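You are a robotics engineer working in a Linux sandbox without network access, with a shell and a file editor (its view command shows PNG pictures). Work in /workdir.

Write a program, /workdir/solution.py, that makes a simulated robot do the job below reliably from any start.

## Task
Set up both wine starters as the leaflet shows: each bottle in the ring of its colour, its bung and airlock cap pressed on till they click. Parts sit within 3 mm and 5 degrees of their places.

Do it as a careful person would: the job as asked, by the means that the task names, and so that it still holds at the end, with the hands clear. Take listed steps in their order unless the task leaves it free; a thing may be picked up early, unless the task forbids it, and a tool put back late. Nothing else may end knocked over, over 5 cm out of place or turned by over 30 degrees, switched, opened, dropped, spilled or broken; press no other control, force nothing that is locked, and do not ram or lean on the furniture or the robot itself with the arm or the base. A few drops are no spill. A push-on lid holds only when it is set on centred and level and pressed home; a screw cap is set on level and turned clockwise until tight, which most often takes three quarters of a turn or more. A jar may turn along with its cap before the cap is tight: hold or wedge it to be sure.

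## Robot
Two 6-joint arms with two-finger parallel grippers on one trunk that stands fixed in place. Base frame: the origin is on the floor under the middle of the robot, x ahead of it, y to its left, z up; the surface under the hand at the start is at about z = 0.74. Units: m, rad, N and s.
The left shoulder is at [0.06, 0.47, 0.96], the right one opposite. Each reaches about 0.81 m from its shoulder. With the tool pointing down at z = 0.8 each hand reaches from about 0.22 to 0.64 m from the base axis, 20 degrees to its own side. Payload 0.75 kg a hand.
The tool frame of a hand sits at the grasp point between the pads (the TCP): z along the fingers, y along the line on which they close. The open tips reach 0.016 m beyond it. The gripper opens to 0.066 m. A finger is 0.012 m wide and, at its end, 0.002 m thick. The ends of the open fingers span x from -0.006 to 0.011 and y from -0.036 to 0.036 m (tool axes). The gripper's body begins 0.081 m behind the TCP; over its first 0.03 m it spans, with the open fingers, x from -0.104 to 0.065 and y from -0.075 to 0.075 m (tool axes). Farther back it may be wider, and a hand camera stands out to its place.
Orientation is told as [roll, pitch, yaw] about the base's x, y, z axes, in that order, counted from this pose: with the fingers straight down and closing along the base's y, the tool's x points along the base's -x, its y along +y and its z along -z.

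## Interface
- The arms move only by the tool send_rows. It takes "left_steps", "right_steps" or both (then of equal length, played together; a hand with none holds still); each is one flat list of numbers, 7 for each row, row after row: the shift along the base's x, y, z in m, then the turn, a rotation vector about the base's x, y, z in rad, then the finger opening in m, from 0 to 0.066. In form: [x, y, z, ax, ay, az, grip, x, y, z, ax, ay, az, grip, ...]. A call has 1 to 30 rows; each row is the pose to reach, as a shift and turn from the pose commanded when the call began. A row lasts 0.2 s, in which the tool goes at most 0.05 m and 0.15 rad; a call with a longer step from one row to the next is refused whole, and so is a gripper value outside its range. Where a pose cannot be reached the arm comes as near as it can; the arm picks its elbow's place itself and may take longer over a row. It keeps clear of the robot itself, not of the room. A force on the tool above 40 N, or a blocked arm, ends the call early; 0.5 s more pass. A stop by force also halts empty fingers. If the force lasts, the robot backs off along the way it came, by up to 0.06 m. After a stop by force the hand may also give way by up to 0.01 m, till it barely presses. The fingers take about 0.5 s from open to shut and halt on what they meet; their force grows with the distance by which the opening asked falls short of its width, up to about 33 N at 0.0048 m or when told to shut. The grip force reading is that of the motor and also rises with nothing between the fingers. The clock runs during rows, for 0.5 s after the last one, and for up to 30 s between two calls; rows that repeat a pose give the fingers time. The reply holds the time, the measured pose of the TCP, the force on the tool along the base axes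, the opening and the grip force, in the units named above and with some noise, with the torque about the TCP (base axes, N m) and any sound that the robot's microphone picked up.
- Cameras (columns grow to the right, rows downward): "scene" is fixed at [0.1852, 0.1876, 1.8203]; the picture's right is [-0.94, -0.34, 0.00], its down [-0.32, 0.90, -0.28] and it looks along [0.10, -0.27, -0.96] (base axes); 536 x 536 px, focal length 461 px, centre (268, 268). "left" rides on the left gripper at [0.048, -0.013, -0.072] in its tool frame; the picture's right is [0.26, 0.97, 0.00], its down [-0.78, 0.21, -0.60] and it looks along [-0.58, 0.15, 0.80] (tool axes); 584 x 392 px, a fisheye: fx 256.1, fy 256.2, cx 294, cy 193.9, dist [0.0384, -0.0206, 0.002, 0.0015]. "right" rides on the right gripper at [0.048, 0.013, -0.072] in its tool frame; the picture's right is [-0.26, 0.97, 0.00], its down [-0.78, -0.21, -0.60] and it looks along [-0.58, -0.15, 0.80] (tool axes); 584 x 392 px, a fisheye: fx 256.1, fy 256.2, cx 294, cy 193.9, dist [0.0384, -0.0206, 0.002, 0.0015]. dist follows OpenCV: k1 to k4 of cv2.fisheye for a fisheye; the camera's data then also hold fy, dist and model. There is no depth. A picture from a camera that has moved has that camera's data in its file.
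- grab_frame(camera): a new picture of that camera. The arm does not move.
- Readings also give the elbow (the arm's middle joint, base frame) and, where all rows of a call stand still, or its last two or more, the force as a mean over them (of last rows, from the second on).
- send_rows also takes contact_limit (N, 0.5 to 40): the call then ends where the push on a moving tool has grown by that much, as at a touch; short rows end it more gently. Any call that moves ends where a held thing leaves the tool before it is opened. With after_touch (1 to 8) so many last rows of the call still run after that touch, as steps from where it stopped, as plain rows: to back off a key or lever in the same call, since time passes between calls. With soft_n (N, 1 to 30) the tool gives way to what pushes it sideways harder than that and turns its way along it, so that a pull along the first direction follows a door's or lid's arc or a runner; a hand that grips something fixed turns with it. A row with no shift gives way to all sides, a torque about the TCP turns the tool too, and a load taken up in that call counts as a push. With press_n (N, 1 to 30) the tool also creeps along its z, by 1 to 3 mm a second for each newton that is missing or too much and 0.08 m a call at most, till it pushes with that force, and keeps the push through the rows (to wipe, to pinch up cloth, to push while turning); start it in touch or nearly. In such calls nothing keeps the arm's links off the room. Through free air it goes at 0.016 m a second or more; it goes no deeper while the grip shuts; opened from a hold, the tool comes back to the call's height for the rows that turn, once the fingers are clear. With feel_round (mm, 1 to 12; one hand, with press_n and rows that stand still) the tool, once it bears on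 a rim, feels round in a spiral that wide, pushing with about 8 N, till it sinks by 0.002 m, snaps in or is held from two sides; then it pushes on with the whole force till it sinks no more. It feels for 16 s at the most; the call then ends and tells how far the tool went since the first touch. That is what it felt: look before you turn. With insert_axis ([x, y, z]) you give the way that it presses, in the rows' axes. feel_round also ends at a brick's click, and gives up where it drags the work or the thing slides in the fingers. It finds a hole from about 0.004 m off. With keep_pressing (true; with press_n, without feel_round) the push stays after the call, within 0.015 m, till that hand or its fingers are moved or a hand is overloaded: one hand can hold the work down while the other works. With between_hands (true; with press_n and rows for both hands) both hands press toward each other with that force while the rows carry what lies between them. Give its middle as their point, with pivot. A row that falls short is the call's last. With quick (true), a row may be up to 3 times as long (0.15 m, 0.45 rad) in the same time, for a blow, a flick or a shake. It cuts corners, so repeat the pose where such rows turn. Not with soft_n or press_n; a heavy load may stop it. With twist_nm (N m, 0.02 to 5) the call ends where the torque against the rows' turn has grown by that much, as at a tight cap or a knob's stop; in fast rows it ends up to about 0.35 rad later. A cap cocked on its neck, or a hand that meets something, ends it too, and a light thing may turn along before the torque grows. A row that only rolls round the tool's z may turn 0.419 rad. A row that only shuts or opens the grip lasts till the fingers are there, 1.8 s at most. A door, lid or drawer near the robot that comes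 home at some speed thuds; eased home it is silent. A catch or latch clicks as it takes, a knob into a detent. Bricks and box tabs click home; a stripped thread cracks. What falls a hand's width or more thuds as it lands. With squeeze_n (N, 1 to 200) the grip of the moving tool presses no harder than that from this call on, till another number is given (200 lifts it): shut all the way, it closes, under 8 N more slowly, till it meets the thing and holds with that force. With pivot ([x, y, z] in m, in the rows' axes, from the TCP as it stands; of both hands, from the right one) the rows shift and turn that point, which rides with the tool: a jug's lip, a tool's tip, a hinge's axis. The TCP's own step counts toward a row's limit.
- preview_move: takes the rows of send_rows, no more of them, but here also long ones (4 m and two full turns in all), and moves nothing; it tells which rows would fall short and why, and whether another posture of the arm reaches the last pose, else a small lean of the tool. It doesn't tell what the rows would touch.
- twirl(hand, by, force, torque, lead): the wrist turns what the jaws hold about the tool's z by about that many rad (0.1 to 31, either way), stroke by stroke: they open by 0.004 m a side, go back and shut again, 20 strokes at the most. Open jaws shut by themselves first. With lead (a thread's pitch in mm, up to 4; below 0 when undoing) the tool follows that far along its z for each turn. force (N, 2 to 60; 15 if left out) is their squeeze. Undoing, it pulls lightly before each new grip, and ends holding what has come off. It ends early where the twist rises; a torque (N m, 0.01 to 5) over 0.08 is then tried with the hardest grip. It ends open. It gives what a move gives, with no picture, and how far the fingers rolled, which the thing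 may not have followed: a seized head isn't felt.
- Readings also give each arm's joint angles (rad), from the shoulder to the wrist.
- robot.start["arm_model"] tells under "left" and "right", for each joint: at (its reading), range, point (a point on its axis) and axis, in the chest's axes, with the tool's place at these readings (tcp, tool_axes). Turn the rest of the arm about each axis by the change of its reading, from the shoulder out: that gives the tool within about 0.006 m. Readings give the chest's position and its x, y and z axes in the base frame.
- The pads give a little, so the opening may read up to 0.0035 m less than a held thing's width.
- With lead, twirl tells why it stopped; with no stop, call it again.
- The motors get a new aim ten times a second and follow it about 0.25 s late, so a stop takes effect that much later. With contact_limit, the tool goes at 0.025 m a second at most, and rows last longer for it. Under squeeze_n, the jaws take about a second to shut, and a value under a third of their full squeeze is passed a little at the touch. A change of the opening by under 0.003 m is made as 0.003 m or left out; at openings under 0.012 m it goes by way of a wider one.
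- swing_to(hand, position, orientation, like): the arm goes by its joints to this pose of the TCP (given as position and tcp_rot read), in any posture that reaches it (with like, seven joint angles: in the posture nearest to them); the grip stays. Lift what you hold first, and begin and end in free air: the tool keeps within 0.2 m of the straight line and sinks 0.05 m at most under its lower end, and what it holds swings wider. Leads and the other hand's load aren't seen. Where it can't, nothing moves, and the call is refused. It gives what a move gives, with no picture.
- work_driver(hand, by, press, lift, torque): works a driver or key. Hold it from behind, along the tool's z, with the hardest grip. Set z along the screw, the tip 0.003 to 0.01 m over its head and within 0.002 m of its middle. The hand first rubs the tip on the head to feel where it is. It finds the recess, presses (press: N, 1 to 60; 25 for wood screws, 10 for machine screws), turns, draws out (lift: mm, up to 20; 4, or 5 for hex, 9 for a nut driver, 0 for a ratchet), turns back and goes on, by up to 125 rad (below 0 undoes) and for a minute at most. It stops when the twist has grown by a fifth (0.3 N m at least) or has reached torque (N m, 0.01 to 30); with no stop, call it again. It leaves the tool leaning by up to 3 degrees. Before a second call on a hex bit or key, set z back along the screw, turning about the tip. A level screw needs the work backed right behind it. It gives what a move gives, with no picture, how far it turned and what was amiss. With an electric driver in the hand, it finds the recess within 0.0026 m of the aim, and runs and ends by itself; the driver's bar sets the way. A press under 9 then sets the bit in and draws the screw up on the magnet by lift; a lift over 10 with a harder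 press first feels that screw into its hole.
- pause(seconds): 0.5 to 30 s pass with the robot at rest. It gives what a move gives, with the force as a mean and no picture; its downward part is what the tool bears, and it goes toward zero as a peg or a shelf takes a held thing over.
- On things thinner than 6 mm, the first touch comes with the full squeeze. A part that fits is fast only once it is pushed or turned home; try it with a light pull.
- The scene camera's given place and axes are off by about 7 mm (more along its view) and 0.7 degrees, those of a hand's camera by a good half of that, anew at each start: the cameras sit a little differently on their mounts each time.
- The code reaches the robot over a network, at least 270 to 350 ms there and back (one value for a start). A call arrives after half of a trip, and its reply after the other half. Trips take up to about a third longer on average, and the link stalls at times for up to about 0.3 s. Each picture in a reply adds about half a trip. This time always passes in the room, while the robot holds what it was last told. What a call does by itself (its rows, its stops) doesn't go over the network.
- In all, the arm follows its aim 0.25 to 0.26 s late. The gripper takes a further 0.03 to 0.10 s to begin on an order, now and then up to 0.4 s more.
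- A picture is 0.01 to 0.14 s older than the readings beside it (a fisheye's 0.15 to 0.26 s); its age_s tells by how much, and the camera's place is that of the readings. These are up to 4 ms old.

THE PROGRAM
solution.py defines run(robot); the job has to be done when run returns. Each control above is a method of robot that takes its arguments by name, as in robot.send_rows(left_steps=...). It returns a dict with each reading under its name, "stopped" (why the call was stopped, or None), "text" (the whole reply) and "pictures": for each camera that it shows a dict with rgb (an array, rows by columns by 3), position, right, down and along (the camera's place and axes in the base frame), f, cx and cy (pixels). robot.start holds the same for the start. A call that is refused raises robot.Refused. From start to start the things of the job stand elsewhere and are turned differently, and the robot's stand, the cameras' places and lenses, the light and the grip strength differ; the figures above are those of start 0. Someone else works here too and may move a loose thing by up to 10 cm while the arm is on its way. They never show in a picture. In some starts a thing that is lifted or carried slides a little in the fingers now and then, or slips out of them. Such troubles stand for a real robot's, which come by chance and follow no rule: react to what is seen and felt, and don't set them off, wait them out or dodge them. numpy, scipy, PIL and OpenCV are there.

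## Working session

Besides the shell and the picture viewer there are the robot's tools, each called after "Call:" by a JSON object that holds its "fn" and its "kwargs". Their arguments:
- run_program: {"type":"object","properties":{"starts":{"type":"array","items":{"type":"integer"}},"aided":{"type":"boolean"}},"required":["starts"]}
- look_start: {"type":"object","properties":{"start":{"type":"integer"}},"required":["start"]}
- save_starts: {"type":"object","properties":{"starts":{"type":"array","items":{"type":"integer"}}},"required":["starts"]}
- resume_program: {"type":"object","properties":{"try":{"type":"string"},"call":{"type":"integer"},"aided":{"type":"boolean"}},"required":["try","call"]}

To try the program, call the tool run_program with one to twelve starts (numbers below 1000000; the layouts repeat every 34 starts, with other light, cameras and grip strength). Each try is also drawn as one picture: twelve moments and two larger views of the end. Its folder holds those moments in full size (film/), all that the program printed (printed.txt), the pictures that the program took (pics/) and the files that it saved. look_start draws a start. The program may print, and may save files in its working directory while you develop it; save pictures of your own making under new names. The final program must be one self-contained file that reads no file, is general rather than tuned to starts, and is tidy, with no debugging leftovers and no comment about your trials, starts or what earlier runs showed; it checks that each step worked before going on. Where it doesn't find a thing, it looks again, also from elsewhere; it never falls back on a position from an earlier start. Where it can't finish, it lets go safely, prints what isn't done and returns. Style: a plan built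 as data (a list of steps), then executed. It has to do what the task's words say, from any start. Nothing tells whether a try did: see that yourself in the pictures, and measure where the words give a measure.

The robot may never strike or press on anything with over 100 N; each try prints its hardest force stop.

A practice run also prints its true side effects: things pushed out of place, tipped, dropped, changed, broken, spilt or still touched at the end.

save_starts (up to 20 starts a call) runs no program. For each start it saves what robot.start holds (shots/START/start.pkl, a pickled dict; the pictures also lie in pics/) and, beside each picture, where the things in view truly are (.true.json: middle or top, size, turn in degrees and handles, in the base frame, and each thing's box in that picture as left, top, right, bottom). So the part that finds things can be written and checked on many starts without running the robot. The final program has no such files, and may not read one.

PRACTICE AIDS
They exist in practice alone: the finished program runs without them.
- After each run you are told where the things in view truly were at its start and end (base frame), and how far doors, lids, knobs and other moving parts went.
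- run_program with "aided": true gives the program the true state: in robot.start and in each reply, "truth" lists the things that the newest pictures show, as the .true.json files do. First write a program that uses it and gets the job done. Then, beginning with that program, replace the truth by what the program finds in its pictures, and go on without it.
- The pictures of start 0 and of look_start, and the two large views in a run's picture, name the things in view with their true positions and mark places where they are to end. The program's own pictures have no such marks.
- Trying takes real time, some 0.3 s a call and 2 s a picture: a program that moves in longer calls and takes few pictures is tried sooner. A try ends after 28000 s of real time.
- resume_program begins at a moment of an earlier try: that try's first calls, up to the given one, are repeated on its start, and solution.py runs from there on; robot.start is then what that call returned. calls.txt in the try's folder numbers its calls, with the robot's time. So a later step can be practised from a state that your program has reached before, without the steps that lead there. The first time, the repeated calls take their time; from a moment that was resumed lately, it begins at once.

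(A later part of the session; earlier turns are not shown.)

```bash
cd /workdir; ls; cat build.sh; wc -l src/*; diff -r src src_bak8 && echo same
```

```text
build.sh
dev
pics
runs
sab.sh
shots
solution.py
src
src_bak1
src_bak2
src_bak3
src_bak4
src_bak5
src_bak6
src_bak7
src_bak8
start0
tr.sh
v
#!/bin/sh
cd /workdir
if [ "$1" = final ]; then cat src/*.py > solution.py; else cat src/*.py dev/rec.py > solution.py; fi
python3 -c "import ast;ast.parse(open('/workdir/solution.py').read())" && wc -l solution.py
  119 src/00_head.py
  177 src/10_shapes.py
  254 src/20_arm.py
  184 src/30_sight.py
  283 src/40_survey.py
  193 src/45_world.py
  233 src/50_space.py
  525 src/60_skills.py
   51 src/70_plan.py
 2019 total
same
```

```bash
cd /workdir; cat src/00_head.py src/20_arm.py
```

```text
"""Set up two wine starters: bottle, bung, airlock, bell and cap in each ring of the board.

The hand cameras survey the table and calibrate the arms. Each part is then found by fitting its
outline, gripped, aligned over its seat while the other hand watches, put in and checked.
Lengths are in metres and angles in radians; poses are in the base frame unless said otherwise.
"""
import itertools
from collections import Counter
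from dataclasses import dataclass, field, replace

import cv2
import numpy as np
from scipy import ndimage
from scipy.optimize import least_squares
from scipy.spatial.distance import cdist
from scipy.spatial.transform import Rotation

MM = 0.001
DEG = np.pi / 180
UP = np.array([0.0, 0.0, 1.0])
TABLE, BOARD_TOP = 0.74, 0.754


class Trouble(Exception):
    """A step went wrong in a way that calls for a new look and another try."""


class Overload(Trouble):
    """The robot ended a move because of the force that it read."""


class Miss(Trouble):
    """A part was not brought into its seat; watching from another side may help."""


# ---------------------------------------------------------------- geometry

def norm(v):
    return np.linalg.norm(v, axis=-1)


def unit(v):
    v = np.asarray(v, float)
    return v / (norm(v)[..., None] + 1e-12)


def turn(rotvec):
    return Rotation.from_rotvec(rotvec).as_matrix()


def rotvec(matrix):
    return Rotation.from_matrix(matrix).as_rotvec()


def about_z(angle):
    c, s = np.cos(angle), np.sin(angle)
    return np.array([[c, -s, 0], [s, c, 0], [0, 0, 1]])


def about_y(angle):
    c, s = np.cos(angle), np.sin(angle)
    return np.array([[c, 0, s], [0, 1, 0], [-s, 0, c]])


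def angle_between(a, b):
    return np.arctan2(norm(np.cross(a, b)), np.dot(a, b))


def turn_onto(a, b):
    """The smallest rotation that takes direction a to direction b."""
    side = np.cross(a, b)
    if norm(side) < 1e-9:
        side = np.cross(a, [0.6, 0.8, 0.1])
    return turn(unit(side) * angle_between(a, b))


def bearing(v):
    return np.arctan2(v[1], v[0])


def level(v):
    """The horizontal part of a vector."""
    return v * np.array([1.0, 1.0, 0.0])


def grid(*axes):
    """All combinations of the values, one per row."""
    return np.stack(np.meshgrid(*axes, indexing="ij"), -1).reshape(-1, len(axes))


@dataclass(frozen=True, eq=False)
class Pose:
    """A position and a rotation; the @ operator chains poses or carries points."""
    p: np.ndarray
    R: np.ndarray = field(default_factory=lambda: np.eye(3))

    def __matmul__(self, other):
        if isinstance(other, Pose):
            return Pose(self.p + self.R @ other.p, self.R @ other.R)
        return np.asarray(other) @ self.R.T + self.p

    @property
    def axis(self):
        return self.R[:, 2]

    def inverse(self):
        return Pose(-self.R.T @ self.p, self.R.T)

    def shifted(self, shift):
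        return Pose(self.p + shift, self.R)

    def turned(self, rotation, pivot):
        return Pose(pivot + rotation @ (self.p - pivot), rotation @ self.R)

    def nudged(self, change):
        """Shifted by the first three numbers and turned by the last three, in its own axes."""
        return self @ Pose(np.asarray(change[:3]), turn(change[3:]))


# ---------------------------------------------------------------- arms

FINGERS_DOWN = np.diag([-1.0, 1.0, -1.0])
UPPER_ARM, ELBOW_BEND, FOREARM, HAND = np.hypot(0.3, 0.06), np.arctan2(0.06, 0.3), 0.3, 0.1997
JOINT_SIGNS = {"left": np.array([-1, 1, 1, -1, 1, -1]), "right": np.ones(6)}
# The joints are kept clear of their ends and of the stretched elbow and wrist.
JOINTS_LOW = np.array([-2.6, -1.6, 0.56, -2.8, 0.3, -2.85])
JOINTS_HIGH = np.array([2.6, 1.15, 2.85, 2.8, 2.12, 2.85])
FRICTION = np.array([4.3, 3.7, 5.2, 2.0, 1.6, 2.0]) * 1e-3  # the lag of a joint behind its aim
LOAD_FRICTION = np.array([0, 1.5, 0.5, 0, 0, 0]) * 1e-3  # further lag per N m
SOFTNESS = np.array([4.3, 4.3, 3.6, 13.0, 13.0, 40.0]) * 1e-3  # rad per N m
LINK_WEIGHTS = (5.0, 4.5, 2.0, 0.7)  # N at the elbow, the wrist, the pads and the hand's back
# What the readings miss: the offsets of the six joints, then the flex of three links in rad per N m.
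ERRORS_USUAL = np.array([0, 0, 0, 0, 0, 0, 1.2e-3, 2e-3, 3e-3])
ERRORS_SPREAD = np.array([1.7 * DEG] * 6 + [1e-3, 1.5e-3, 3e-3])
OPEN = 0.066
LIGHT_GRIP, FULL_GRIP = 8, 200
PAD = np.array([3, 0, 10]) * MM  # the point between the pads where parts are held


def tool_axes(yaw, pitch):
    """Fingers down, swung forward by the pitch and then turned by the yaw."""
    return about_z(yaw) @ about_y(-pitch) @ FINGERS_DOWN


class Arm:
    """One arm with its hand camera. Joint angles are as the motors read them, poses are true."""

    def __init__(self, robot, side):
        self.robot, self.side = robot, side
        start = robot.start
        self.shoulder = np.round(start["chest position"], 3) + start["arm_model"][side]["point"][1]
        self.errors = ERRORS_USUAL
        self.bias = np.zeros(6)
        self.opening, self.payload = OPEN, 0.0
        self.held = None  # the part in the hand, with its pose in the tool frame
        self.balance = np.ones(3, np.float32)  # the gains that take out the camera's colour cast
        self.read(start)
        self.aim = self.q + self.droop(self.q)
        self.mount = self.chain(self.q)[0].inverse() @ camera_pose(start["pictures"][side])

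    def chain(self, q):
        """The tool pose, the joint axes and a point on each axis, for exact joint angles."""
        waist = about_z(q[0])
        elbow = self.shoulder + UPPER_ARM * waist @ about_y(q[1] + ELBOW_BEND)[:, 2]
        forearm = waist @ about_y(q[1] + q[2])
        wrist = elbow + FOREARM * forearm[:, 2]
        rolled = forearm @ about_z(q[3])
        hand = rolled @ about_y(q[4]) @ about_z(q[5])
        axes = np.array([UP, waist[:, 1], waist[:, 1], forearm[:, 2], rolled[:, 1], hand[:, 2]])
        points = np.array([self.shoulder, self.shoulder, elbow, wrist, wrist, wrist])
        return Pose(wrist + HAND * hand[:, 2], hand), axes, points

    def jacobian(self, q, point=None):
        tool, axes, points = self.chain(q)
        return np.hstack([np.cross(axes, (tool.p if point is None else point) - points), axes]).T

    def gravity(self, q, payload=0.0):
        """The torque of the arm's and a payload's weight on each joint."""
        tool, axes, points = self.chain(q)
        places = np.array([points[2], points[3], tool @ PAD, tool @ [-0.1, 0, -0.1]])
        weights = np.tile(np.add(LINK_WEIGHTS, [0, 0, payload, 0]), (6, 1))
        weights[2:, 0] = 0
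        arms = weights @ places - weights.sum(1)[:, None] * points
        return arms[:, 0] * axes[:, 1] - arms[:, 1] * axes[:, 0]

    def droop(self, q):
        """What has to be added to a joint's aim for it to stand at q."""
        return self.bias - SOFTNESS * self.gravity(q, self.payload)

    def lag(self, q):
        return FRICTION + LOAD_FRICTION * np.abs(self.gravity(q, self.payload))

    def deviation(self, q, errors=None):
        """By how much the true joint angles differ from their readings."""
        errors = self.errors if errors is None else errors
        return errors[:6] + self.gravity(q) * [0, errors[6], errors[7], errors[8], errors[8], 0]

    def pose(self, q=None, errors=None):
        q = self.q if q is None else q
        return self.chain(q + self.deviation(q, errors))[0]

    def solve(self, pose, margin=0.0):
        """The joint readings for a tool pose, or None where the arm cannot take it well."""
        wrist = pose.p - HAND * pose.axis - self.shoulder
        cosine = (wrist @ wrist - UPPER_ARM ** 2 - FOREARM ** 2) / (2 * UPPER_ARM * FOREARM)
        if abs(cosine) > 1:
            return None
        bend, waist = np.arccos(cosine), bearing(wrist)
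        lean = np.arctan2(np.hypot(wrist[0], wrist[1]), wrist[2]) - ELBOW_BEND
        lean -= np.arctan2(FOREARM * np.sin(bend), UPPER_ARM + FOREARM * cosine)
        rest = (about_z(waist) @ about_y(lean + bend + ELBOW_BEND)).T @ pose.R
        q = np.array([waist, lean, bend + ELBOW_BEND, bearing(rest[:, 2]),
                      np.arccos(np.clip(rest[2, 2], -1, 1)), np.arctan2(rest[2, 1], -rest[2, 0])])
        q -= self.deviation(q)
        return q if np.all((q > JOINTS_LOW + margin) & (q < JOINTS_HIGH - margin)) else None

    @property
    def carried(self):
        """The held part where it is now."""
        return Thing(self.held.name, self.pose() @ self.held.pose)

    def heading(self, point):
        return bearing(point - self.shoulder)

    def read(self, reply):
        """Take in a reply. The coarse joint readings are refined by the finer pose reading."""
        q = np.delete(reply[self.side + "_joint angles"], 2) * JOINT_SIGNS[self.side]
        tool = self.chain(q)[0]
        axes = Rotation.from_euler("xyz", reply[self.side + "_tcp_rot"]).as_matrix() @ FINGERS_DOWN
        miss = np.r_[reply[self.side + "_position"] - tool.p, rotvec(axes @ tool.R.T)]
        self.q = q + self.joint_step(q, miss, [0.1 * MM] * 3 + [1.5e-3] * 3, 0.55e-3)
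        self.gap = reply[self.side + "_finger_gap"]
        self.force = np.array(reply[self.side + "_force"])

    def joint_step(self, q, miss, miss_spread, joint_spread, point=None):
        """The joint motion that best makes up for a miss in position and rotation."""
        jacobian = self.jacobian(q, point)
        weighted = jacobian.T / np.square(miss_spread)
        stiffness = np.eye(6) / np.square(joint_spread)
        return np.linalg.solve(weighted @ jacobian + stiffness, weighted @ miss)

    def rows(self, aims):
        start = self.chain(self.aim)[0]
        poses = [self.chain(aim)[0] for aim in aims]
        return [float(value) for pose in poses
                for value in (*(pose.p - start.p), *rotvec(pose.R @ start.R.T), self.opening)]

    def send(self, aims, **options):
        """Play joint aims, one per row."""
        for first in range(0, len(aims), 30):
            batch = aims[first:first + 30]
            reply = self.robot.send_rows(**{self.side + "_steps": self.rows(batch)}, **options)
            self.robot.take_in(reply)
            self.aim = batch[-1]
            if reply["stopped"] or any("out of reach" in key for key in reply):
                self.aim = self.q
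                self.swing(self.q)
                kind = Overload if "force" in str(reply["stopped"]) else Trouble
                raise kind(f"the {self.side} arm was {reply['stopped'] or 'out of reach'}")

    def follow(self, path, speed=1.0):
        """Run through closely spaced joint positions. Friction alone can set off the force stop
        of a stretched arm, so after one such stop the rest is tried more slowly."""
        try:
            self.sweep(path, speed)
        except Overload:
            self.sweep(path[norm(np.array(path) - self.q).argmin():], speed / 2)

    def sweep(self, path, speed):
        """Play a path smoothly, with the aims ahead of friction and droop."""
        path = np.array([self.q, *path])
        poses = [self.chain(q)[0] for q in path]
        lengths = [max(norm(b.p - a.p) / 0.03, norm(rotvec(b.R @ a.R.T)) / 0.09, step / 0.12, 1e-6)
                   for a, b, step in zip(poses, poses[1:], np.abs(np.diff(path, axis=0)).max(1))]
        marks = np.r_[0, np.cumsum(lengths)] / speed
        count = int(marks[-1] + 3)
        pace = np.minimum(np.minimum(np.arange(count), np.arange(count)[::-1]) + 0.6, 2.6)
        stops = np.cumsum(pace) / pace.sum() * marks[-1]
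        aims, way, last = [], np.zeros(6), self.q
        for q in np.array([np.interp(stops, marks, joint) for joint in path.T]).T:
            moving = np.abs(q - last) > 1e-3
            way, last = np.where(moving, np.sign(q - last), way), np.where(moving, q, last)
            aims.append(q + self.droop(q) + way * self.lag(q))
        self.send(aims + aims[-1:])
        self.bias = self.bias + 0.3 * np.clip(path[-1] - self.q, -0.015, 0.015) * np.abs(way)

    def line(self, start, goal):
        """Joint positions along a straight move of the tool, or None if it cannot be made."""
        twist = rotvec(goal.R @ start.R.T)
        count = int(max(norm(goal.p - start.p) / 0.015, norm(twist) / 0.08) + 1)
        path = [self.solve(Pose(start.p + share * (goal.p - start.p), turn(share * twist) @ start.R))
                for share in np.arange(1, count + 1) / count]
        if any(q is None for q in path) or (count > 1 and np.abs(np.diff(path, axis=0)).max() > 0.6):
            return None
        return path

    def glide(self, goal, speed=0.4):
        path = self.line(self.pose(), goal)
        if path is None:
            raise Trouble(f"the {self.side} arm cannot make a move")
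        self.follow(path, speed)

    def miss(self, goal, point):
        """The shift of a point of the tool, and the turn, that are left to reach a pose."""
        pose = self.pose()
        return np.r_[goal @ point - pose @ point, rotvec(goal.R @ pose.R.T)]

    def step(self, goal, point, rows=1):
        """Make one small move toward a pose, over so many rows, and learn from how it came out."""
        spread = [0.15 * MM, 0.15 * MM, 0.4 * MM] + [5e-3] * 3
        change = self.joint_step(self.q, self.miss(goal, point), spread, 4e-3, self.pose() @ point)
        before, wanted = self.q, self.q + change
        lead = np.sign(change) * (np.abs(change) > 0.6e-3) * self.lag(wanted)
        self.ramp(wanted + self.droop(wanted) + lead, rows)
        stuck = (self.q - before) * change < 0.3 * change ** 2
        self.bias = self.bias + 0.35 * (wanted - self.q) + 0.15 * stuck * lead

    def settle(self, goal, point, tolerance, tries=8):
        """Edge a point of the tool to its goal; in height, thrice the tolerance will do."""
        for _ in range(tries):
            miss = self.miss(goal, point)
            if norm(miss[:3] * [1, 1, 1 / 3]) < tolerance and norm(miss[3:]) < 1.6 * DEG:
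                break
            self.step(goal, point)

    def ramp(self, aim, rows=1):
        count = int(np.abs(aim - self.aim).max() / 0.03) + rows
        self.send([*np.linspace(self.aim, aim, count + 1)[1:], aim])

    def bear(self, payload):
        """Stay in place with another load; a negative one is a push downward."""
        self.payload = payload
        self.ramp(self.q + self.droop(self.q))

    def grip(self, opening, squeeze=FULL_GRIP):
        self.opening = opening
        self.send([self.aim] * 3, squeeze_n=squeeze)

    def swing(self, q):
        """Go by the joints to an absolute position, which also renews the commanded pose."""
        aim = q + self.droop(q)
        pose = self.chain(aim)[0]
        self.robot.take_in(self.robot.swing_to(
            hand=self.side, position=pose.p.tolist(),
            orientation=Rotation.from_matrix(pose.R @ FINGERS_DOWN).as_euler("xyz").tolist(),
            like=np.insert(aim * JOINT_SIGNS[self.side], 2, 0).tolist()))
        self.aim = aim


class Robot:
    """The robot's controls together with its two arms, which are kept up to date."""

    def __init__(self, controls):
        self.controls, self.clicks = controls, 0
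        self.arms = [Arm(self, side) for side in ("left", "right")]

    def __getattr__(self, name):
        return getattr(self.controls, name)

    def take_in(self, reply):
        self.clicks += any(sound in str(reply.get("heard")) for sound in ("click", "snap"))
        for arm in self.arms:
            arm.read(reply)

    def other(self, arm):
        return self.arms[arm is self.arms[0]]

    def look(self, *arms):
        """Let the arms come to rest, then take a picture with each."""
        self.take_in(self.pause(seconds=0.5))
        return [View(self.grab_frame(camera=arm.side)["pictures"][arm.side], arm) for arm in arms]
```

```bash
cd /workdir; cat src/60_skills.py | head -c 29000
```

```text
# ---------------------------------------------------------------- seating a part

HARDEST = 35  # the force reading at which pressing ends
GENTLY = 6  # the rows for a step that may end in a touch; a jolt would shift the bell


def in_hand(tool, swing):
    """The freedom of a part between the pads: it may slide along them and swing about the grip."""
    return freedom([2.5 * MM, 0.7 * MM, 2.5 * MM], [1 * DEG, swing, 1 * DEG], tool @ PAD, tool.R)


def carrying(arm, planned, target):
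    """The pose near a planned one in which the tool has its part at a target."""
    part = planned @ arm.held.pose
    return Pose(target.p, turn_onto(part.axis, target.axis) @ part.R) @ arm.held.pose.inverse()


class Lowering:
    """A hand lowers its part to a target on the table."""

    def __init__(self, hold, target):
        self.arm, self.planned, self.target = hold.arm, hold.tool, target
        self.robot, self.name = self.arm.robot, self.arm.held.name
        self.fitting, self.clicks = FITTINGS[self.name], self.robot.clicks

    @property
    def foot(self):
        return self.arm.held.pose.p

    def position(self):
        """Where the part's foot is, counted from its target."""
        return self.arm.pose() @ self.foot - self.target.p

    def goal(self, height):
        """The tool pose that has the part's foot at a height."""
        return carrying(self.arm, self.planned, self.target.shifted(height * UP))

    def press(self, end, limit):
        """Go down toward a height, pushing harder at each stall, till a click or a limit of force."""
        arm, bias = self.arm, self.arm.bias
        force, height = 0, self.position()[2]
        while force <= limit and self.robot.clicks == self.clicks and norm(arm.force) < HARDEST:
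            arm.payload = self.fitting.weight - force
            arm.step(self.goal(max(height - 4 * MM, end)), self.foot, GENTLY)
            force += 3 * (self.position()[2] > height - 1 * MM)
            height = min(height, self.position()[2])
        arm.bias = bias


class Seating(Lowering):
    """One hand puts its part on a seat while the other hand's camera watches from the side."""

    def __init__(self, hold, stack, world):
        super().__init__(hold, None)
        self.seat, self.world = top_of(stack), world
        self.column = stack[1:] or stack[:1]  # the things that stand as one under the part
        self.doubt = np.eye(3) * (5 * MM) ** 2  # the covariance of the seat's place, counted from the hand
        self.offset = Pose(np.zeros(3))  # what the watching camera's reckoned pose is off by

    def position(self):
        """Where the part's foot is in the frame of the seat."""
        return self.seat.pose.inverse() @ (self.arm.pose() @ self.foot)

    def goal(self, height):
        return carrying(self.arm, self.planned, self.seat.pose @ Pose(height * UP))

    def across(self, view):
        """Two directions across a view's line of sight to the seat."""
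        return turn_onto(UP, self.seat.pose @ (self.seat.height * UP) - view.pose.p)[:, :2]

    def crosswise(self, view):
        """Those shifts of the seat that a view can tell, and the doubt that it leaves."""
        across = self.across(view)
        shifts = self.doubt @ across @ np.linalg.inv(np.linalg.cholesky(across.T @ self.doubt @ across)).T
        return shifting(shifts), self.doubt - shifts @ shifts.T + np.eye(3) * (1.2 * MM) ** 2

    def sight_column(self, view, others):
        """Move the column to where a view shows it, if it does so."""
        shifts, doubt = self.crosswise(view)
        shift = search(self.column, shifts, [view], others)
        move(self.column, shift)
        if max(showing(thing, [view], others) for thing in self.column) > 0.8:
            self.doubt = doubt
        else:
            move(self.column, -shift)

    def measure(self, spread, looseness=1.0):
        """Fit the part, the column and the watching camera, which may be off by a spread,
        to a picture from each hand. The looseness is the part's share of its freedom in the grip."""
        views = own, side = self.robot.look(self.arm, self.robot.other(self.arm))
        tool, seat, column, reckoned = self.arm.pose(), self.seat, self.column, side.pose
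        side.pose = reckoned @ self.offset
        part, loose = self.arm.carried, looseness * in_hand(tool, self.fitting.swing)
        others = [*self.world.things, part]
        move([part], search([part], loose, [own], inertia=0.12))
        self.sight_column(own, others)
        move([side], -search(column, freedom([1.3 * spread] * 3), [side], others))
        shifts, self.doubt = self.crosswise(side)
        move([side, *column], -search([part], shifts, [side], others))
        sway = [shifting(1.5 * MM * self.across(view)) for view in views if outlines(column, [view], others)]
        fit([([part], 0.4 * loose), (column, np.hstack([*sway, on_seat(seat, 0, 0.4 * DEG)])),
             ([side], freedom([spread] * 3, [0.3 * DEG] * 3, part.middle))], views, others)
        shown = showing(part, views, others), showing(part, [side], others) / looseness, showing(seat, [side], others)
        if min(shown) < 0.5:
            raise Miss(f"the {self.name} and the {seat.name} do not show as they should")
        self.offset, self.arm.held.pose = reckoned.inverse() @ side.pose, tool.inverse() @ part.pose

    def enter(self):
        """Bring the foot past the rim; where it lands on the rim, lift it and aim again."""
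        arm, rim, play = self.arm, self.fitting.rim, self.fitting.play
        self.measure(5 * MM)
        arm.glide(self.goal(rim + 13 * MM), 0.25)
        self.measure(2 * MM)
        for _ in range(3):
            arm.settle(self.goal(rim + 4 * MM), self.foot, 1.5 * play)
            self.measure(1.5 * MM)
            arm.settle(self.goal(rim + 3 * MM), self.foot, play)
            bias = arm.bias
            if self.sink():
                return
            arm.bias = bias
            arm.glide(self.goal(rim + 7 * MM), 0.2)
        raise Miss(f"the {self.name} does not go into the {self.seat.name}")

    def sink(self):
        """Go down in small steps and tell whether the foot got past the rim without stalling on it."""
        rim, stalls = self.fitting.rim, 0
        for _ in range(8):
            height = self.position()[2]
            if height < rim - 3 * MM or stalls == 3:
                break
            self.arm.step(self.goal(min(height, rim + 3 * MM) - 3.5 * MM), self.foot, GENTLY)
            stalls += height - 0.8 * MM < self.position()[2] < rim + 1.5 * MM
        return self.position()[2] < rim - 3 * MM

    def release(self):
        """The tool pose from which a part is dropped, with the fingertips just over the rim.
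        Slanting fingers let it fall a little ahead of them, so they stay back by as much."""
        fitting, gripped = self.fitting, (self.arm.held.pose.inverse() @ PAD)[2]
        tool = self.goal(fitting.home + fitting.drop + fitting.grip - gripped)
        return tool.shifted(0.8 * MM * unit(level(tool.R[:, 0])))

    def finish(self):
        """Press the part home, or bring its top over the middle of the place that it drops onto."""
        fitting, held = self.fitting, self.arm.held
        if fitting.drop:
            self.arm.glide(self.release().shifted(3 * MM * UP), 0.15)
            self.measure(1 * MM, 0.2)
            self.arm.settle(self.release(), held.pose @ (held.height * UP), fitting.play, 12)
        else:
            if fitting.clicks:
                self.arm.grip(0)
            self.press(fitting.home, fitting.force)

    def retreat(self):
        """Lift the part clear of the seat again."""
        arm, fitting = self.arm, self.fitting
        arm.payload = fitting.weight
        arm.glide(arm.pose().shifted(max(fitting.home + fitting.drop + LIFT - self.position()[2], 0) * UP), 0.25)

    def inspect(self, part):
        """Whether a part that was let go shows at home on its seat."""
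        views = own, side = self.robot.look(self.arm, self.robot.other(self.arm))
        side.pose, part.pose = side.pose @ self.offset, home_pose(self.name, self.seat)
        others, shifts = self.world.things, freedom([2 * MM] * 3)
        for view in views:
            move([view], -search([*self.column, part], shifts, [view], others))
        fit([([part], on_seat(part, 1.5 * MM, 2 * DEG)), (self.column, on_seat(self.seat, 1.5 * MM, 0.4 * DEG)),
             ([own], freedom([2 * MM] * 3, [0.3 * DEG] * 3, part.middle))], views, others)
        return showing(part, views, others) > 0.6 and at_home(part, self.seat)


# ---------------------------------------------------------------- skills

# Stations of the left hand as x, y, z, twist and pitch; those of the right hand are mirrored.
PARK = (0.26, 0.47, 1.1, 0, 0)
TOUR = ((0.22, 0.31, 1.06, 1.0, -0.12), (0.20, -0.05, 1.06, 0.95, 0.22), (0.37, 0.24, 1.06, 0.6, 0.08),
        (0.45, 0.20, 1.06, 1.05, -0.28), (0.48, 0.19, 1.06, -0.26, 0.02), (0.41, 0.28, 1.06, -0.8, -0.38),
        (0.49, 0.40, 1.06, -1.2, -0.37))
AWKWARD = 3.5  # the cost from which a part is rather set down and taken anew


def station(arm, x, y, z, twist, pitch):
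    side = np.sign(arm.shoulder[1])
    place = np.array([x, side * y, z])
    return arm.solve(Pose(place, tool_axes(arm.heading(place) + side * twist, pitch)))


class Worker:
    """The robot's skills. Each checks its outcome and raises Trouble if that is amiss."""

    def __init__(self, controls):
        self.robot, self.world = Robot(controls), World()
        self.arms, self.random = self.robot.arms, np.random.default_rng(0)
        self.variety = 0.0  # how much looks and holds differ from the usual ones, up to 1

    def whim(self):
        return self.variety * self.random.uniform(0, 1.5)

    def travel(self, arm, goal):
        if goal is None:
            raise Trouble(f"the {arm.side} arm does not reach")
        if np.abs(goal - arm.q).max() > 0.03:
            for leg in route(arm, goal, [*self.world.obstacles(), Limb(self.robot.other(arm))]):
                arm.follow(leg, 0.6 if arm.held else 1.0)

    def park(self, arm):
        self.travel(arm, station(arm, *PARK))

    def rise(self):
        """Lift both hands from any posture by the shoulder, then swing them aside."""
        for arm in self.arms:
            path = [arm.q]
            while arm.pose(path[-1]).p[2] < 1.06 and len(path) < 90:
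                path.append(path[-1] + [0, -0.02, 0, 0, 0.02 * (path[-1][4] < 2), 0])
            arm.follow(path)
        for arm in sorted(self.arms, key=lambda arm: norm(arm.pose().p - arm.pose(station(arm, *PARK)).p)):
            arm.swing(station(arm, *PARK))

    def withdraw(self):
        """Empty both hands safely and take them clear of the table."""
        for arm in sorted(self.arms, key=lambda arm: arm.held is not None):
            arm.payload = arm.held and FITTINGS[arm.held.name].weight or 0.0
            if arm.held:
                self.put_away(arm)
            elif clearances(arm, [arm.q], arm.gap, self.world.things)[0] < ROOM:
                self.back_off(arm)
            try:
                self.park(arm)
            except Trouble:
                if not any(each.held for each in self.arms):
                    self.rise()

    def tour(self, variety):
        """Pictures of the table from both hands, from stations that vary by so much."""
        views = []
        for arm in self.arms:
            arm.grip(OPEN)
            for values in (*TOUR, PARK):
                change = variety * self.random.uniform(-1, 1, 5) * [0.03, 0.04, 0, 0.3, 0.1] * (values != PARK)
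                q = station(arm, *(values + change))
                if q is not None:
                    arm.follow(np.linspace(arm.q, q, 20)[1:])
                    views += self.robot.look(arm)
        return views

    def survey(self):
        """Take stock with empty hands; look again from elsewhere if something is missing."""
        first = self.world.board is None
        self.rise() if first else self.withdraw()
        views = self.tour(self.variety)
        if first:
            calibrate(self.arms, views)
        world = self.world.take_stock(views)
        if any(map(world.missing, FITTINGS)):
            world = self.world.take_stock(views + self.tour(1))
        self.world = world

    def find_again(self, arm, part, spread):
        """Correct the pose of a loose part by a look from close by; returns that view."""
        views, motions = self.robot.look(arm), np.hstack([on_table(part, spread), freedom([0, 0, spread / 2])])
        if locate(part, motions, views, self.world.things) < 0.75:
            raise Trouble(f"the {part.name} is not where it was")
        return views[0]

    def grips(self, arm):
        return abs(arm.gap - FITTINGS[arm.held.name].width) < 6 * MM

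    def finds_in_hand(self, arm):
        """Whether the part shows in the hand. Notes how it sits there, for it may have slid or swung."""
        name, views = arm.held.name, self.robot.look(arm)
        if not self.grips(arm):
            return False
        tool, swing = arm.pose(), FITTINGS[name].swing
        usual, room = tool @ arm.held.pose, Thing(name, None).height - (arm.held.pose.inverse() @ PAD)[2]
        shown, part = identify(name, [usual], lambda _: in_hand(tool, swing), views, ())
        if shown < 1.1:
            swing = swing if shown > 0.8 else Fitting.swing
            others = [usual.shifted(-slide * usual.axis).turned(turn(angle * tool.R[:, 1]), tool @ PAD)
                      for angle in (0, 4 * swing, -4 * swing) for slide in np.arange(0, room + 5 * MM, 8 * MM)]
            better, moved = identify(name, others, lambda _: 2.5 * in_hand(tool, swing), views, ())
            shown, part = (better, moved) if better > shown + 0.2 or shown < 0.8 else (shown, part)
        if shown > 0.8:
            arm.held.pose = tool.inverse() @ part.pose
        return shown > 0.8

    def check_hold(self, arm):
        if not self.finds_in_hand(arm):
            raise Trouble(f"the {arm.held.name} is not in the hand as it should be")

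    def reach_for(self, hold, part):
        """Bring the open hand before a part and tell whether that lies the way round it was thought to."""
        arm = hold.arm
        self.park(self.robot.other(arm))
        self.travel(arm, arm.solve(backed(hold.tool)))
        arm.grip(hold.opening)
        grasp = part.pose.inverse() @ hold.tool
        self.find_again(arm, part, 6 * MM)
        arm.glide(backed(part.pose @ grasp, BACK_OFF / 2), 0.3)
        if wrong_way_round(part, self.find_again(arm, part, 3 * MM)):
            part.pose = part.end_for_end()
            self.back_off(arm)
            return False
        hold.tool = part.pose @ grasp
        return True

    def grasp(self, hold, part, squeeze):
        """Close in on the part before the hand, look once more and take hold of it."""
        arm, grasp = hold.arm, part.pose.inverse() @ hold.tool
        arm.glide(backed(hold.tool, 4 * MM), 0.3)
        self.find_again(arm, part, 2 * MM)
        arm.settle(part.pose @ grasp, PAD, FITTINGS[part.name].play)
        for force in sorted({LIGHT_GRIP, squeeze}):
            arm.grip(0, force)
        held = arm.pose().inverse() @ part.pose
        arm.held = Thing(part.name, held.shifted([0, -(held @ ((grasp @ PAD)[2] * UP))[1], 0]))
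        self.world.loose.remove(part)
        self.check_hold(arm)

    def pick(self, hold, part):
        arm, fitting = hold.arm, FITTINGS[part.name]
        self.grasp(hold, part, fitting.squeeze)
        arm.payload, self.robot.clicks = fitting.weight, 0
        arm.glide(arm.pose().shifted(LIFT * UP), 0.25)
        self.check_hold(arm)

    def stand_up(self, hold, bottle):
        """Raise a lying bottle by its neck in a light grip, so that it swings upright, and set it down."""
        arm, fitting = hold.arm, FITTINGS[bottle.name]
        self.grasp(hold, bottle, 16)
        path = raised(arm, arm.q, TABLE + fitting.grip + LIFT)
        if path is None:
            raise Trouble(f"the {bottle.name} cannot be raised")
        arm.payload = fitting.weight
        arm.follow(path, 0.25)
        arm.grip(0, fitting.squeeze)
        tool = arm.pose()
        lying, hinge = tool @ arm.held.pose, tool.R[:, 1]
        hanging = unit(UP - hinge[2] * hinge) + 0.15 * lying.axis
        arm.held.pose = tool.inverse() @ lying.turned(turn_onto(lying.axis, hanging), tool @ PAD)
        self.put_away(arm)

    def back_off(self, arm):
        """Draw the hand back along its fingers, as far as the arm allows."""
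        paths = (arm.line(arm.pose(), backed(arm.pose(), share * BACK_OFF)) for share in (1, 0.6, 0.3))
        arm.follow(next(filter(None, paths), [arm.q]), 0.3)

    def let_go(self, arm):
        """Open the hand and draw it back; returns the part where it was left."""
        part = arm.carried
        if arm.payload:
            arm.bear(0)
        arm.held = None
        self.world.loose.append(part)
        arm.grip(opening_for(part.name))
        self.back_off(arm)
        return part

    def set_down(self, hold, target):
        """Lower the held part till the table bears it, and let go."""
        arm, lowering = hold.arm, Lowering(hold, target)
        self.travel(arm, arm.solve(lowering.goal(LIFT)))
        arm.glide(lowering.goal(7 * MM), 0.25)
        arm.settle(lowering.goal(4 * MM), lowering.foot, 1 * MM)
        lowering.press(-4 * MM, 0 if not lowering.fitting.weight else 3)
        self.let_go(arm)

    def put_away(self, arm):
        """Empty a hand: let go of what is borne already, set anything else down on a free place."""
        self.finds_in_hand(arm)
        part = arm.carried
        borne = (part.pose @ part.surface)[:, 2].min() < TABLE + 8 * MM
        if borne or not self.grips(arm) or any(entered(part, stack) for stack in self.world.stacks.values()):
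            self.let_go(arm)
            return
        handy = arm.shoulder + 0.45 * unit(level(part.pose.p - arm.shoulder))
        places = sorted(self.world.free_places(), key=lambda place: norm(place - handy) + 0.1 * self.whim())
        for target in itertools.chain(map(Pose, places), *(resting_poses(part.name, place) for place in places[:60])):
            hold = best_hold(arm, part.name, target, arm.held.pose.inverse(), self.world.obstacles(), self.whim)
            if hold:
                self.set_down(hold, target)
                return
        raise Trouble(f"there is no place for the {part.name}")

    def watch(self, hold, seat, tried=()):
        """Bring the free hand to where it sees the top of a seat across the other hand's view.
        Returns its line of sight, which differs from those tried before."""
        arm, helper, furniture = hold.arm, self.robot.other(hold.arm), self.world.furniture
        point = seat.pose @ ((seat.height + (30 if arm.held.name in BANDS else 5) * MM) * UP)
        tools = (hold.tool, hold.tool.shifted(LIFT * UP), backed(hold.tool))
        busy = Limb(arm, arm.q, *(q for q in map(arm.solve, tools) if q is not None))
        hiding = [thing for thing in self.world.things if norm(level(thing.pose.p - point)) > 0.02]
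        looks = looks_across(helper, point, point - (hold.tool @ arm.mount).p, furniture, tried)
        self.travel(helper, outlook(helper, point, looks, [*self.world.obstacles(), busy], hiding + furniture, self.whim))
        return point - (helper.pose() @ helper.mount).p

    def peek(self, airlock):
        """Look down into an airlock and tell whether a bell hides its red floor."""
        mouth = airlock.pose @ (airlock.height * UP)
        arm, seen = min(self.arms, key=lambda arm: norm(arm.shoulder - mouth)), replace(airlock)
        self.park(self.robot.other(arm))
        self.travel(arm, outlook(arm, mouth, looks_down(arm, mouth), self.world.obstacles(), (), self.whim))
        arm.grip(OPEN)
        view, = self.robot.look(arm)
        if locate(seen, freedom([3 * MM] * 3), [view], ()) < 0.8:
            raise Trouble("the airlock does not show from above")
        return bell_shows(seen, view)

    def seat(self, arm, stack, tried=()):
        """Put the held part on top of a stack; after a miss, try again and watch from elsewhere."""
        name, seat = arm.held.name, top_of(stack)
        target = home_pose(name, seat).shifted(FITTINGS[name].drop * UP)
        obstacles = self.world.obstacles(*stack[-2:])
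        hold = best_hold(arm, name, target, arm.held.pose.inverse(), obstacles, self.whim, 0.4)
        if hold is None:
            raise Trouble(f"the {name} cannot be seated as it is held")
        self.travel(arm, arm.solve(hold.tool.shifted(LIFT * UP)))
        sight = self.watch(hold, seat, tried)
        self.check_hold(arm)
        seating = Seating(hold, stack, self.world)
        try:
            seating.enter()
            seating.finish()
            pressed = FITTINGS[name].force and not self.robot.clicks
            if pressed and not (self.finds_in_hand(arm) and entered(arm.carried, stack)):
                raise Miss(f"the {name} has moved in the hand and not gone in")
        except Miss:
            seating.retreat()
            if len(tried) == 2:
                raise
            self.seat(arm, stack, (*tried, sight))
        else:
            self.conclude(seating, stack)

    def reseat(self, part, stack):
        """Take a part that rests in its seat once more and press it home."""
        obstacles = self.world.obstacles(part, *stack[-2:])
        choice = best_move(self.arms, part, part.pose, (obstacles, obstacles), True, self.whim)
        if choice is None:
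            raise Trouble(f"the {part.name} cannot be reached")
        if self.reach_for(choice.pick, part):
            self.grasp(choice.pick, part, FITTINGS[part.name].squeeze)
            self.watch(choice.pick, top_of(stack))
            seating = Seating(choice.pick, stack, self.world)
            seating.measure(3 * MM)
            seating.finish()
            self.conclude(seating, stack)

    def conclude(self, seating, stack):
        """Let go of a part in its seat and check that it stays at home."""
        part, seat = self.let_go(seating.arm), seating.seat
        if not (self.peek(seat) if part.name == "bell" else seating.inspect(part)):
            raise Trouble(f"the {part.name} does not sit right on the {seat.name}")
        if not self.is_fast(part):
            raise Trouble(f"the {part.name} has not clicked")
        self.accept(part, stack)
        self.park(self.robot.other(seating.arm))

    def is_fast(self, part):
        """Whether a click was heard since a part was picked up, if it is one that needs it."""
        return self.robot.clicks > 0 or not FITTINGS[part.name].clicks

    def accept(self, part, stack):
        part.pose, self.robot.clicks = home_pose(part.name, top_of(stack)), 0
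        self.world.loose = [thing for thing in self.world.loose if thing is not part]
        stack.append(part)

    def choose(self, name, stack):
        """The move that takes a loose part to a stack or, failing a good one, nearer to it."""
        target = home_pose(name, top_of(stack)).shifted(FITTINGS[name].drop * UP)
        side = np.sign(2 * stack[0].pose.p[1] - sum(each[0].pose.p[1] for each in self.world.stacks.values()))
        parts = sorted((part for part in self.world.loose if part.name == name), key=lambda part: -side * part.pose.p[1])
        options = []
        for rank, part in enumerate(parts):
            obstacles = self.world.obstacles(part), self.world.obstacles(part, *stack[-2:])
            fallen = name in BANDS and part.lies
            direct = best_move(self.arms, part, None if fallen else target, obstacles, not fallen, self.whim)
            options += [(direct.cost + 2 * rank, direct)] if direct else []
            if fallen or min((cost for cost, _ in options), default=np.inf) < AWKWARD:
                break
            options += [(cost + 2 * rank, first) for cost, first in itertools.islice(self.relays(part, target, obstacles), 10)]
        if not options:
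            raise Trouble(f"no {name} is in sight and in reach")
        return min(options, key=lambda option: option[0])[1]

    def relays(self, part, target, obstacles):
        """Moves that set a part down where it can be taken on to a target, with the cost of both.
        It is set upright if one grip can do that, and else laid on its side."""
        def remoteness(place):
            return max(norm(place - arm.shoulder) for arm in self.arms)

        places = sorted(self.world.free_places(), key=remoteness)[:24]
        upright = [Pose(place) for place in places if part.pose.axis[2] > -0.5]
        lying = [pose for place in places for pose in resting_poses(part.name, place, 45 * DEG)[2:] if part.pose.axis[2] < 0.85]
        for pose in upright + lying:
            first = best_move(self.arms, part, pose, obstacles[:1] * 2, False, self.whim)
            second = first and best_move(self.arms, Thing(part.name, pose), target, obstacles, True, self.whim)
            if second:
                yield first.cost + second.cost + AWKWARD, first

    def carry_out(self, move, stack):
        if move.target is None:
            self.stand_up(move.pick, move.part)
            return
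        self.pick(move.pick, move.part)
        if move.seats:
            self.seat(move.pick.arm, stack)
        else:
            self.set_down(move.place, move.target)

    def advance(self, name, stack):
        """Do the next thing that brings a part of that name onto a stack."""
        part = next((part for part in self.world.loose if entered(part, stack)), None)
        if name == "bell" and self.variety and self.peek(top_of(stack)):
            part = part or Thing(name, home_pose(name, top_of(stack)))
        if part and at_home(part, top_of(stack)) and self.is_fast(part):
            self.accept(part, stack)
        elif part:
            self.reseat(part, stack)
        else:
            choice = self.choose(name, stack)
            if self.reach_for(choice.pick, choice.part):
                self.carry_out(choice, stack)
```

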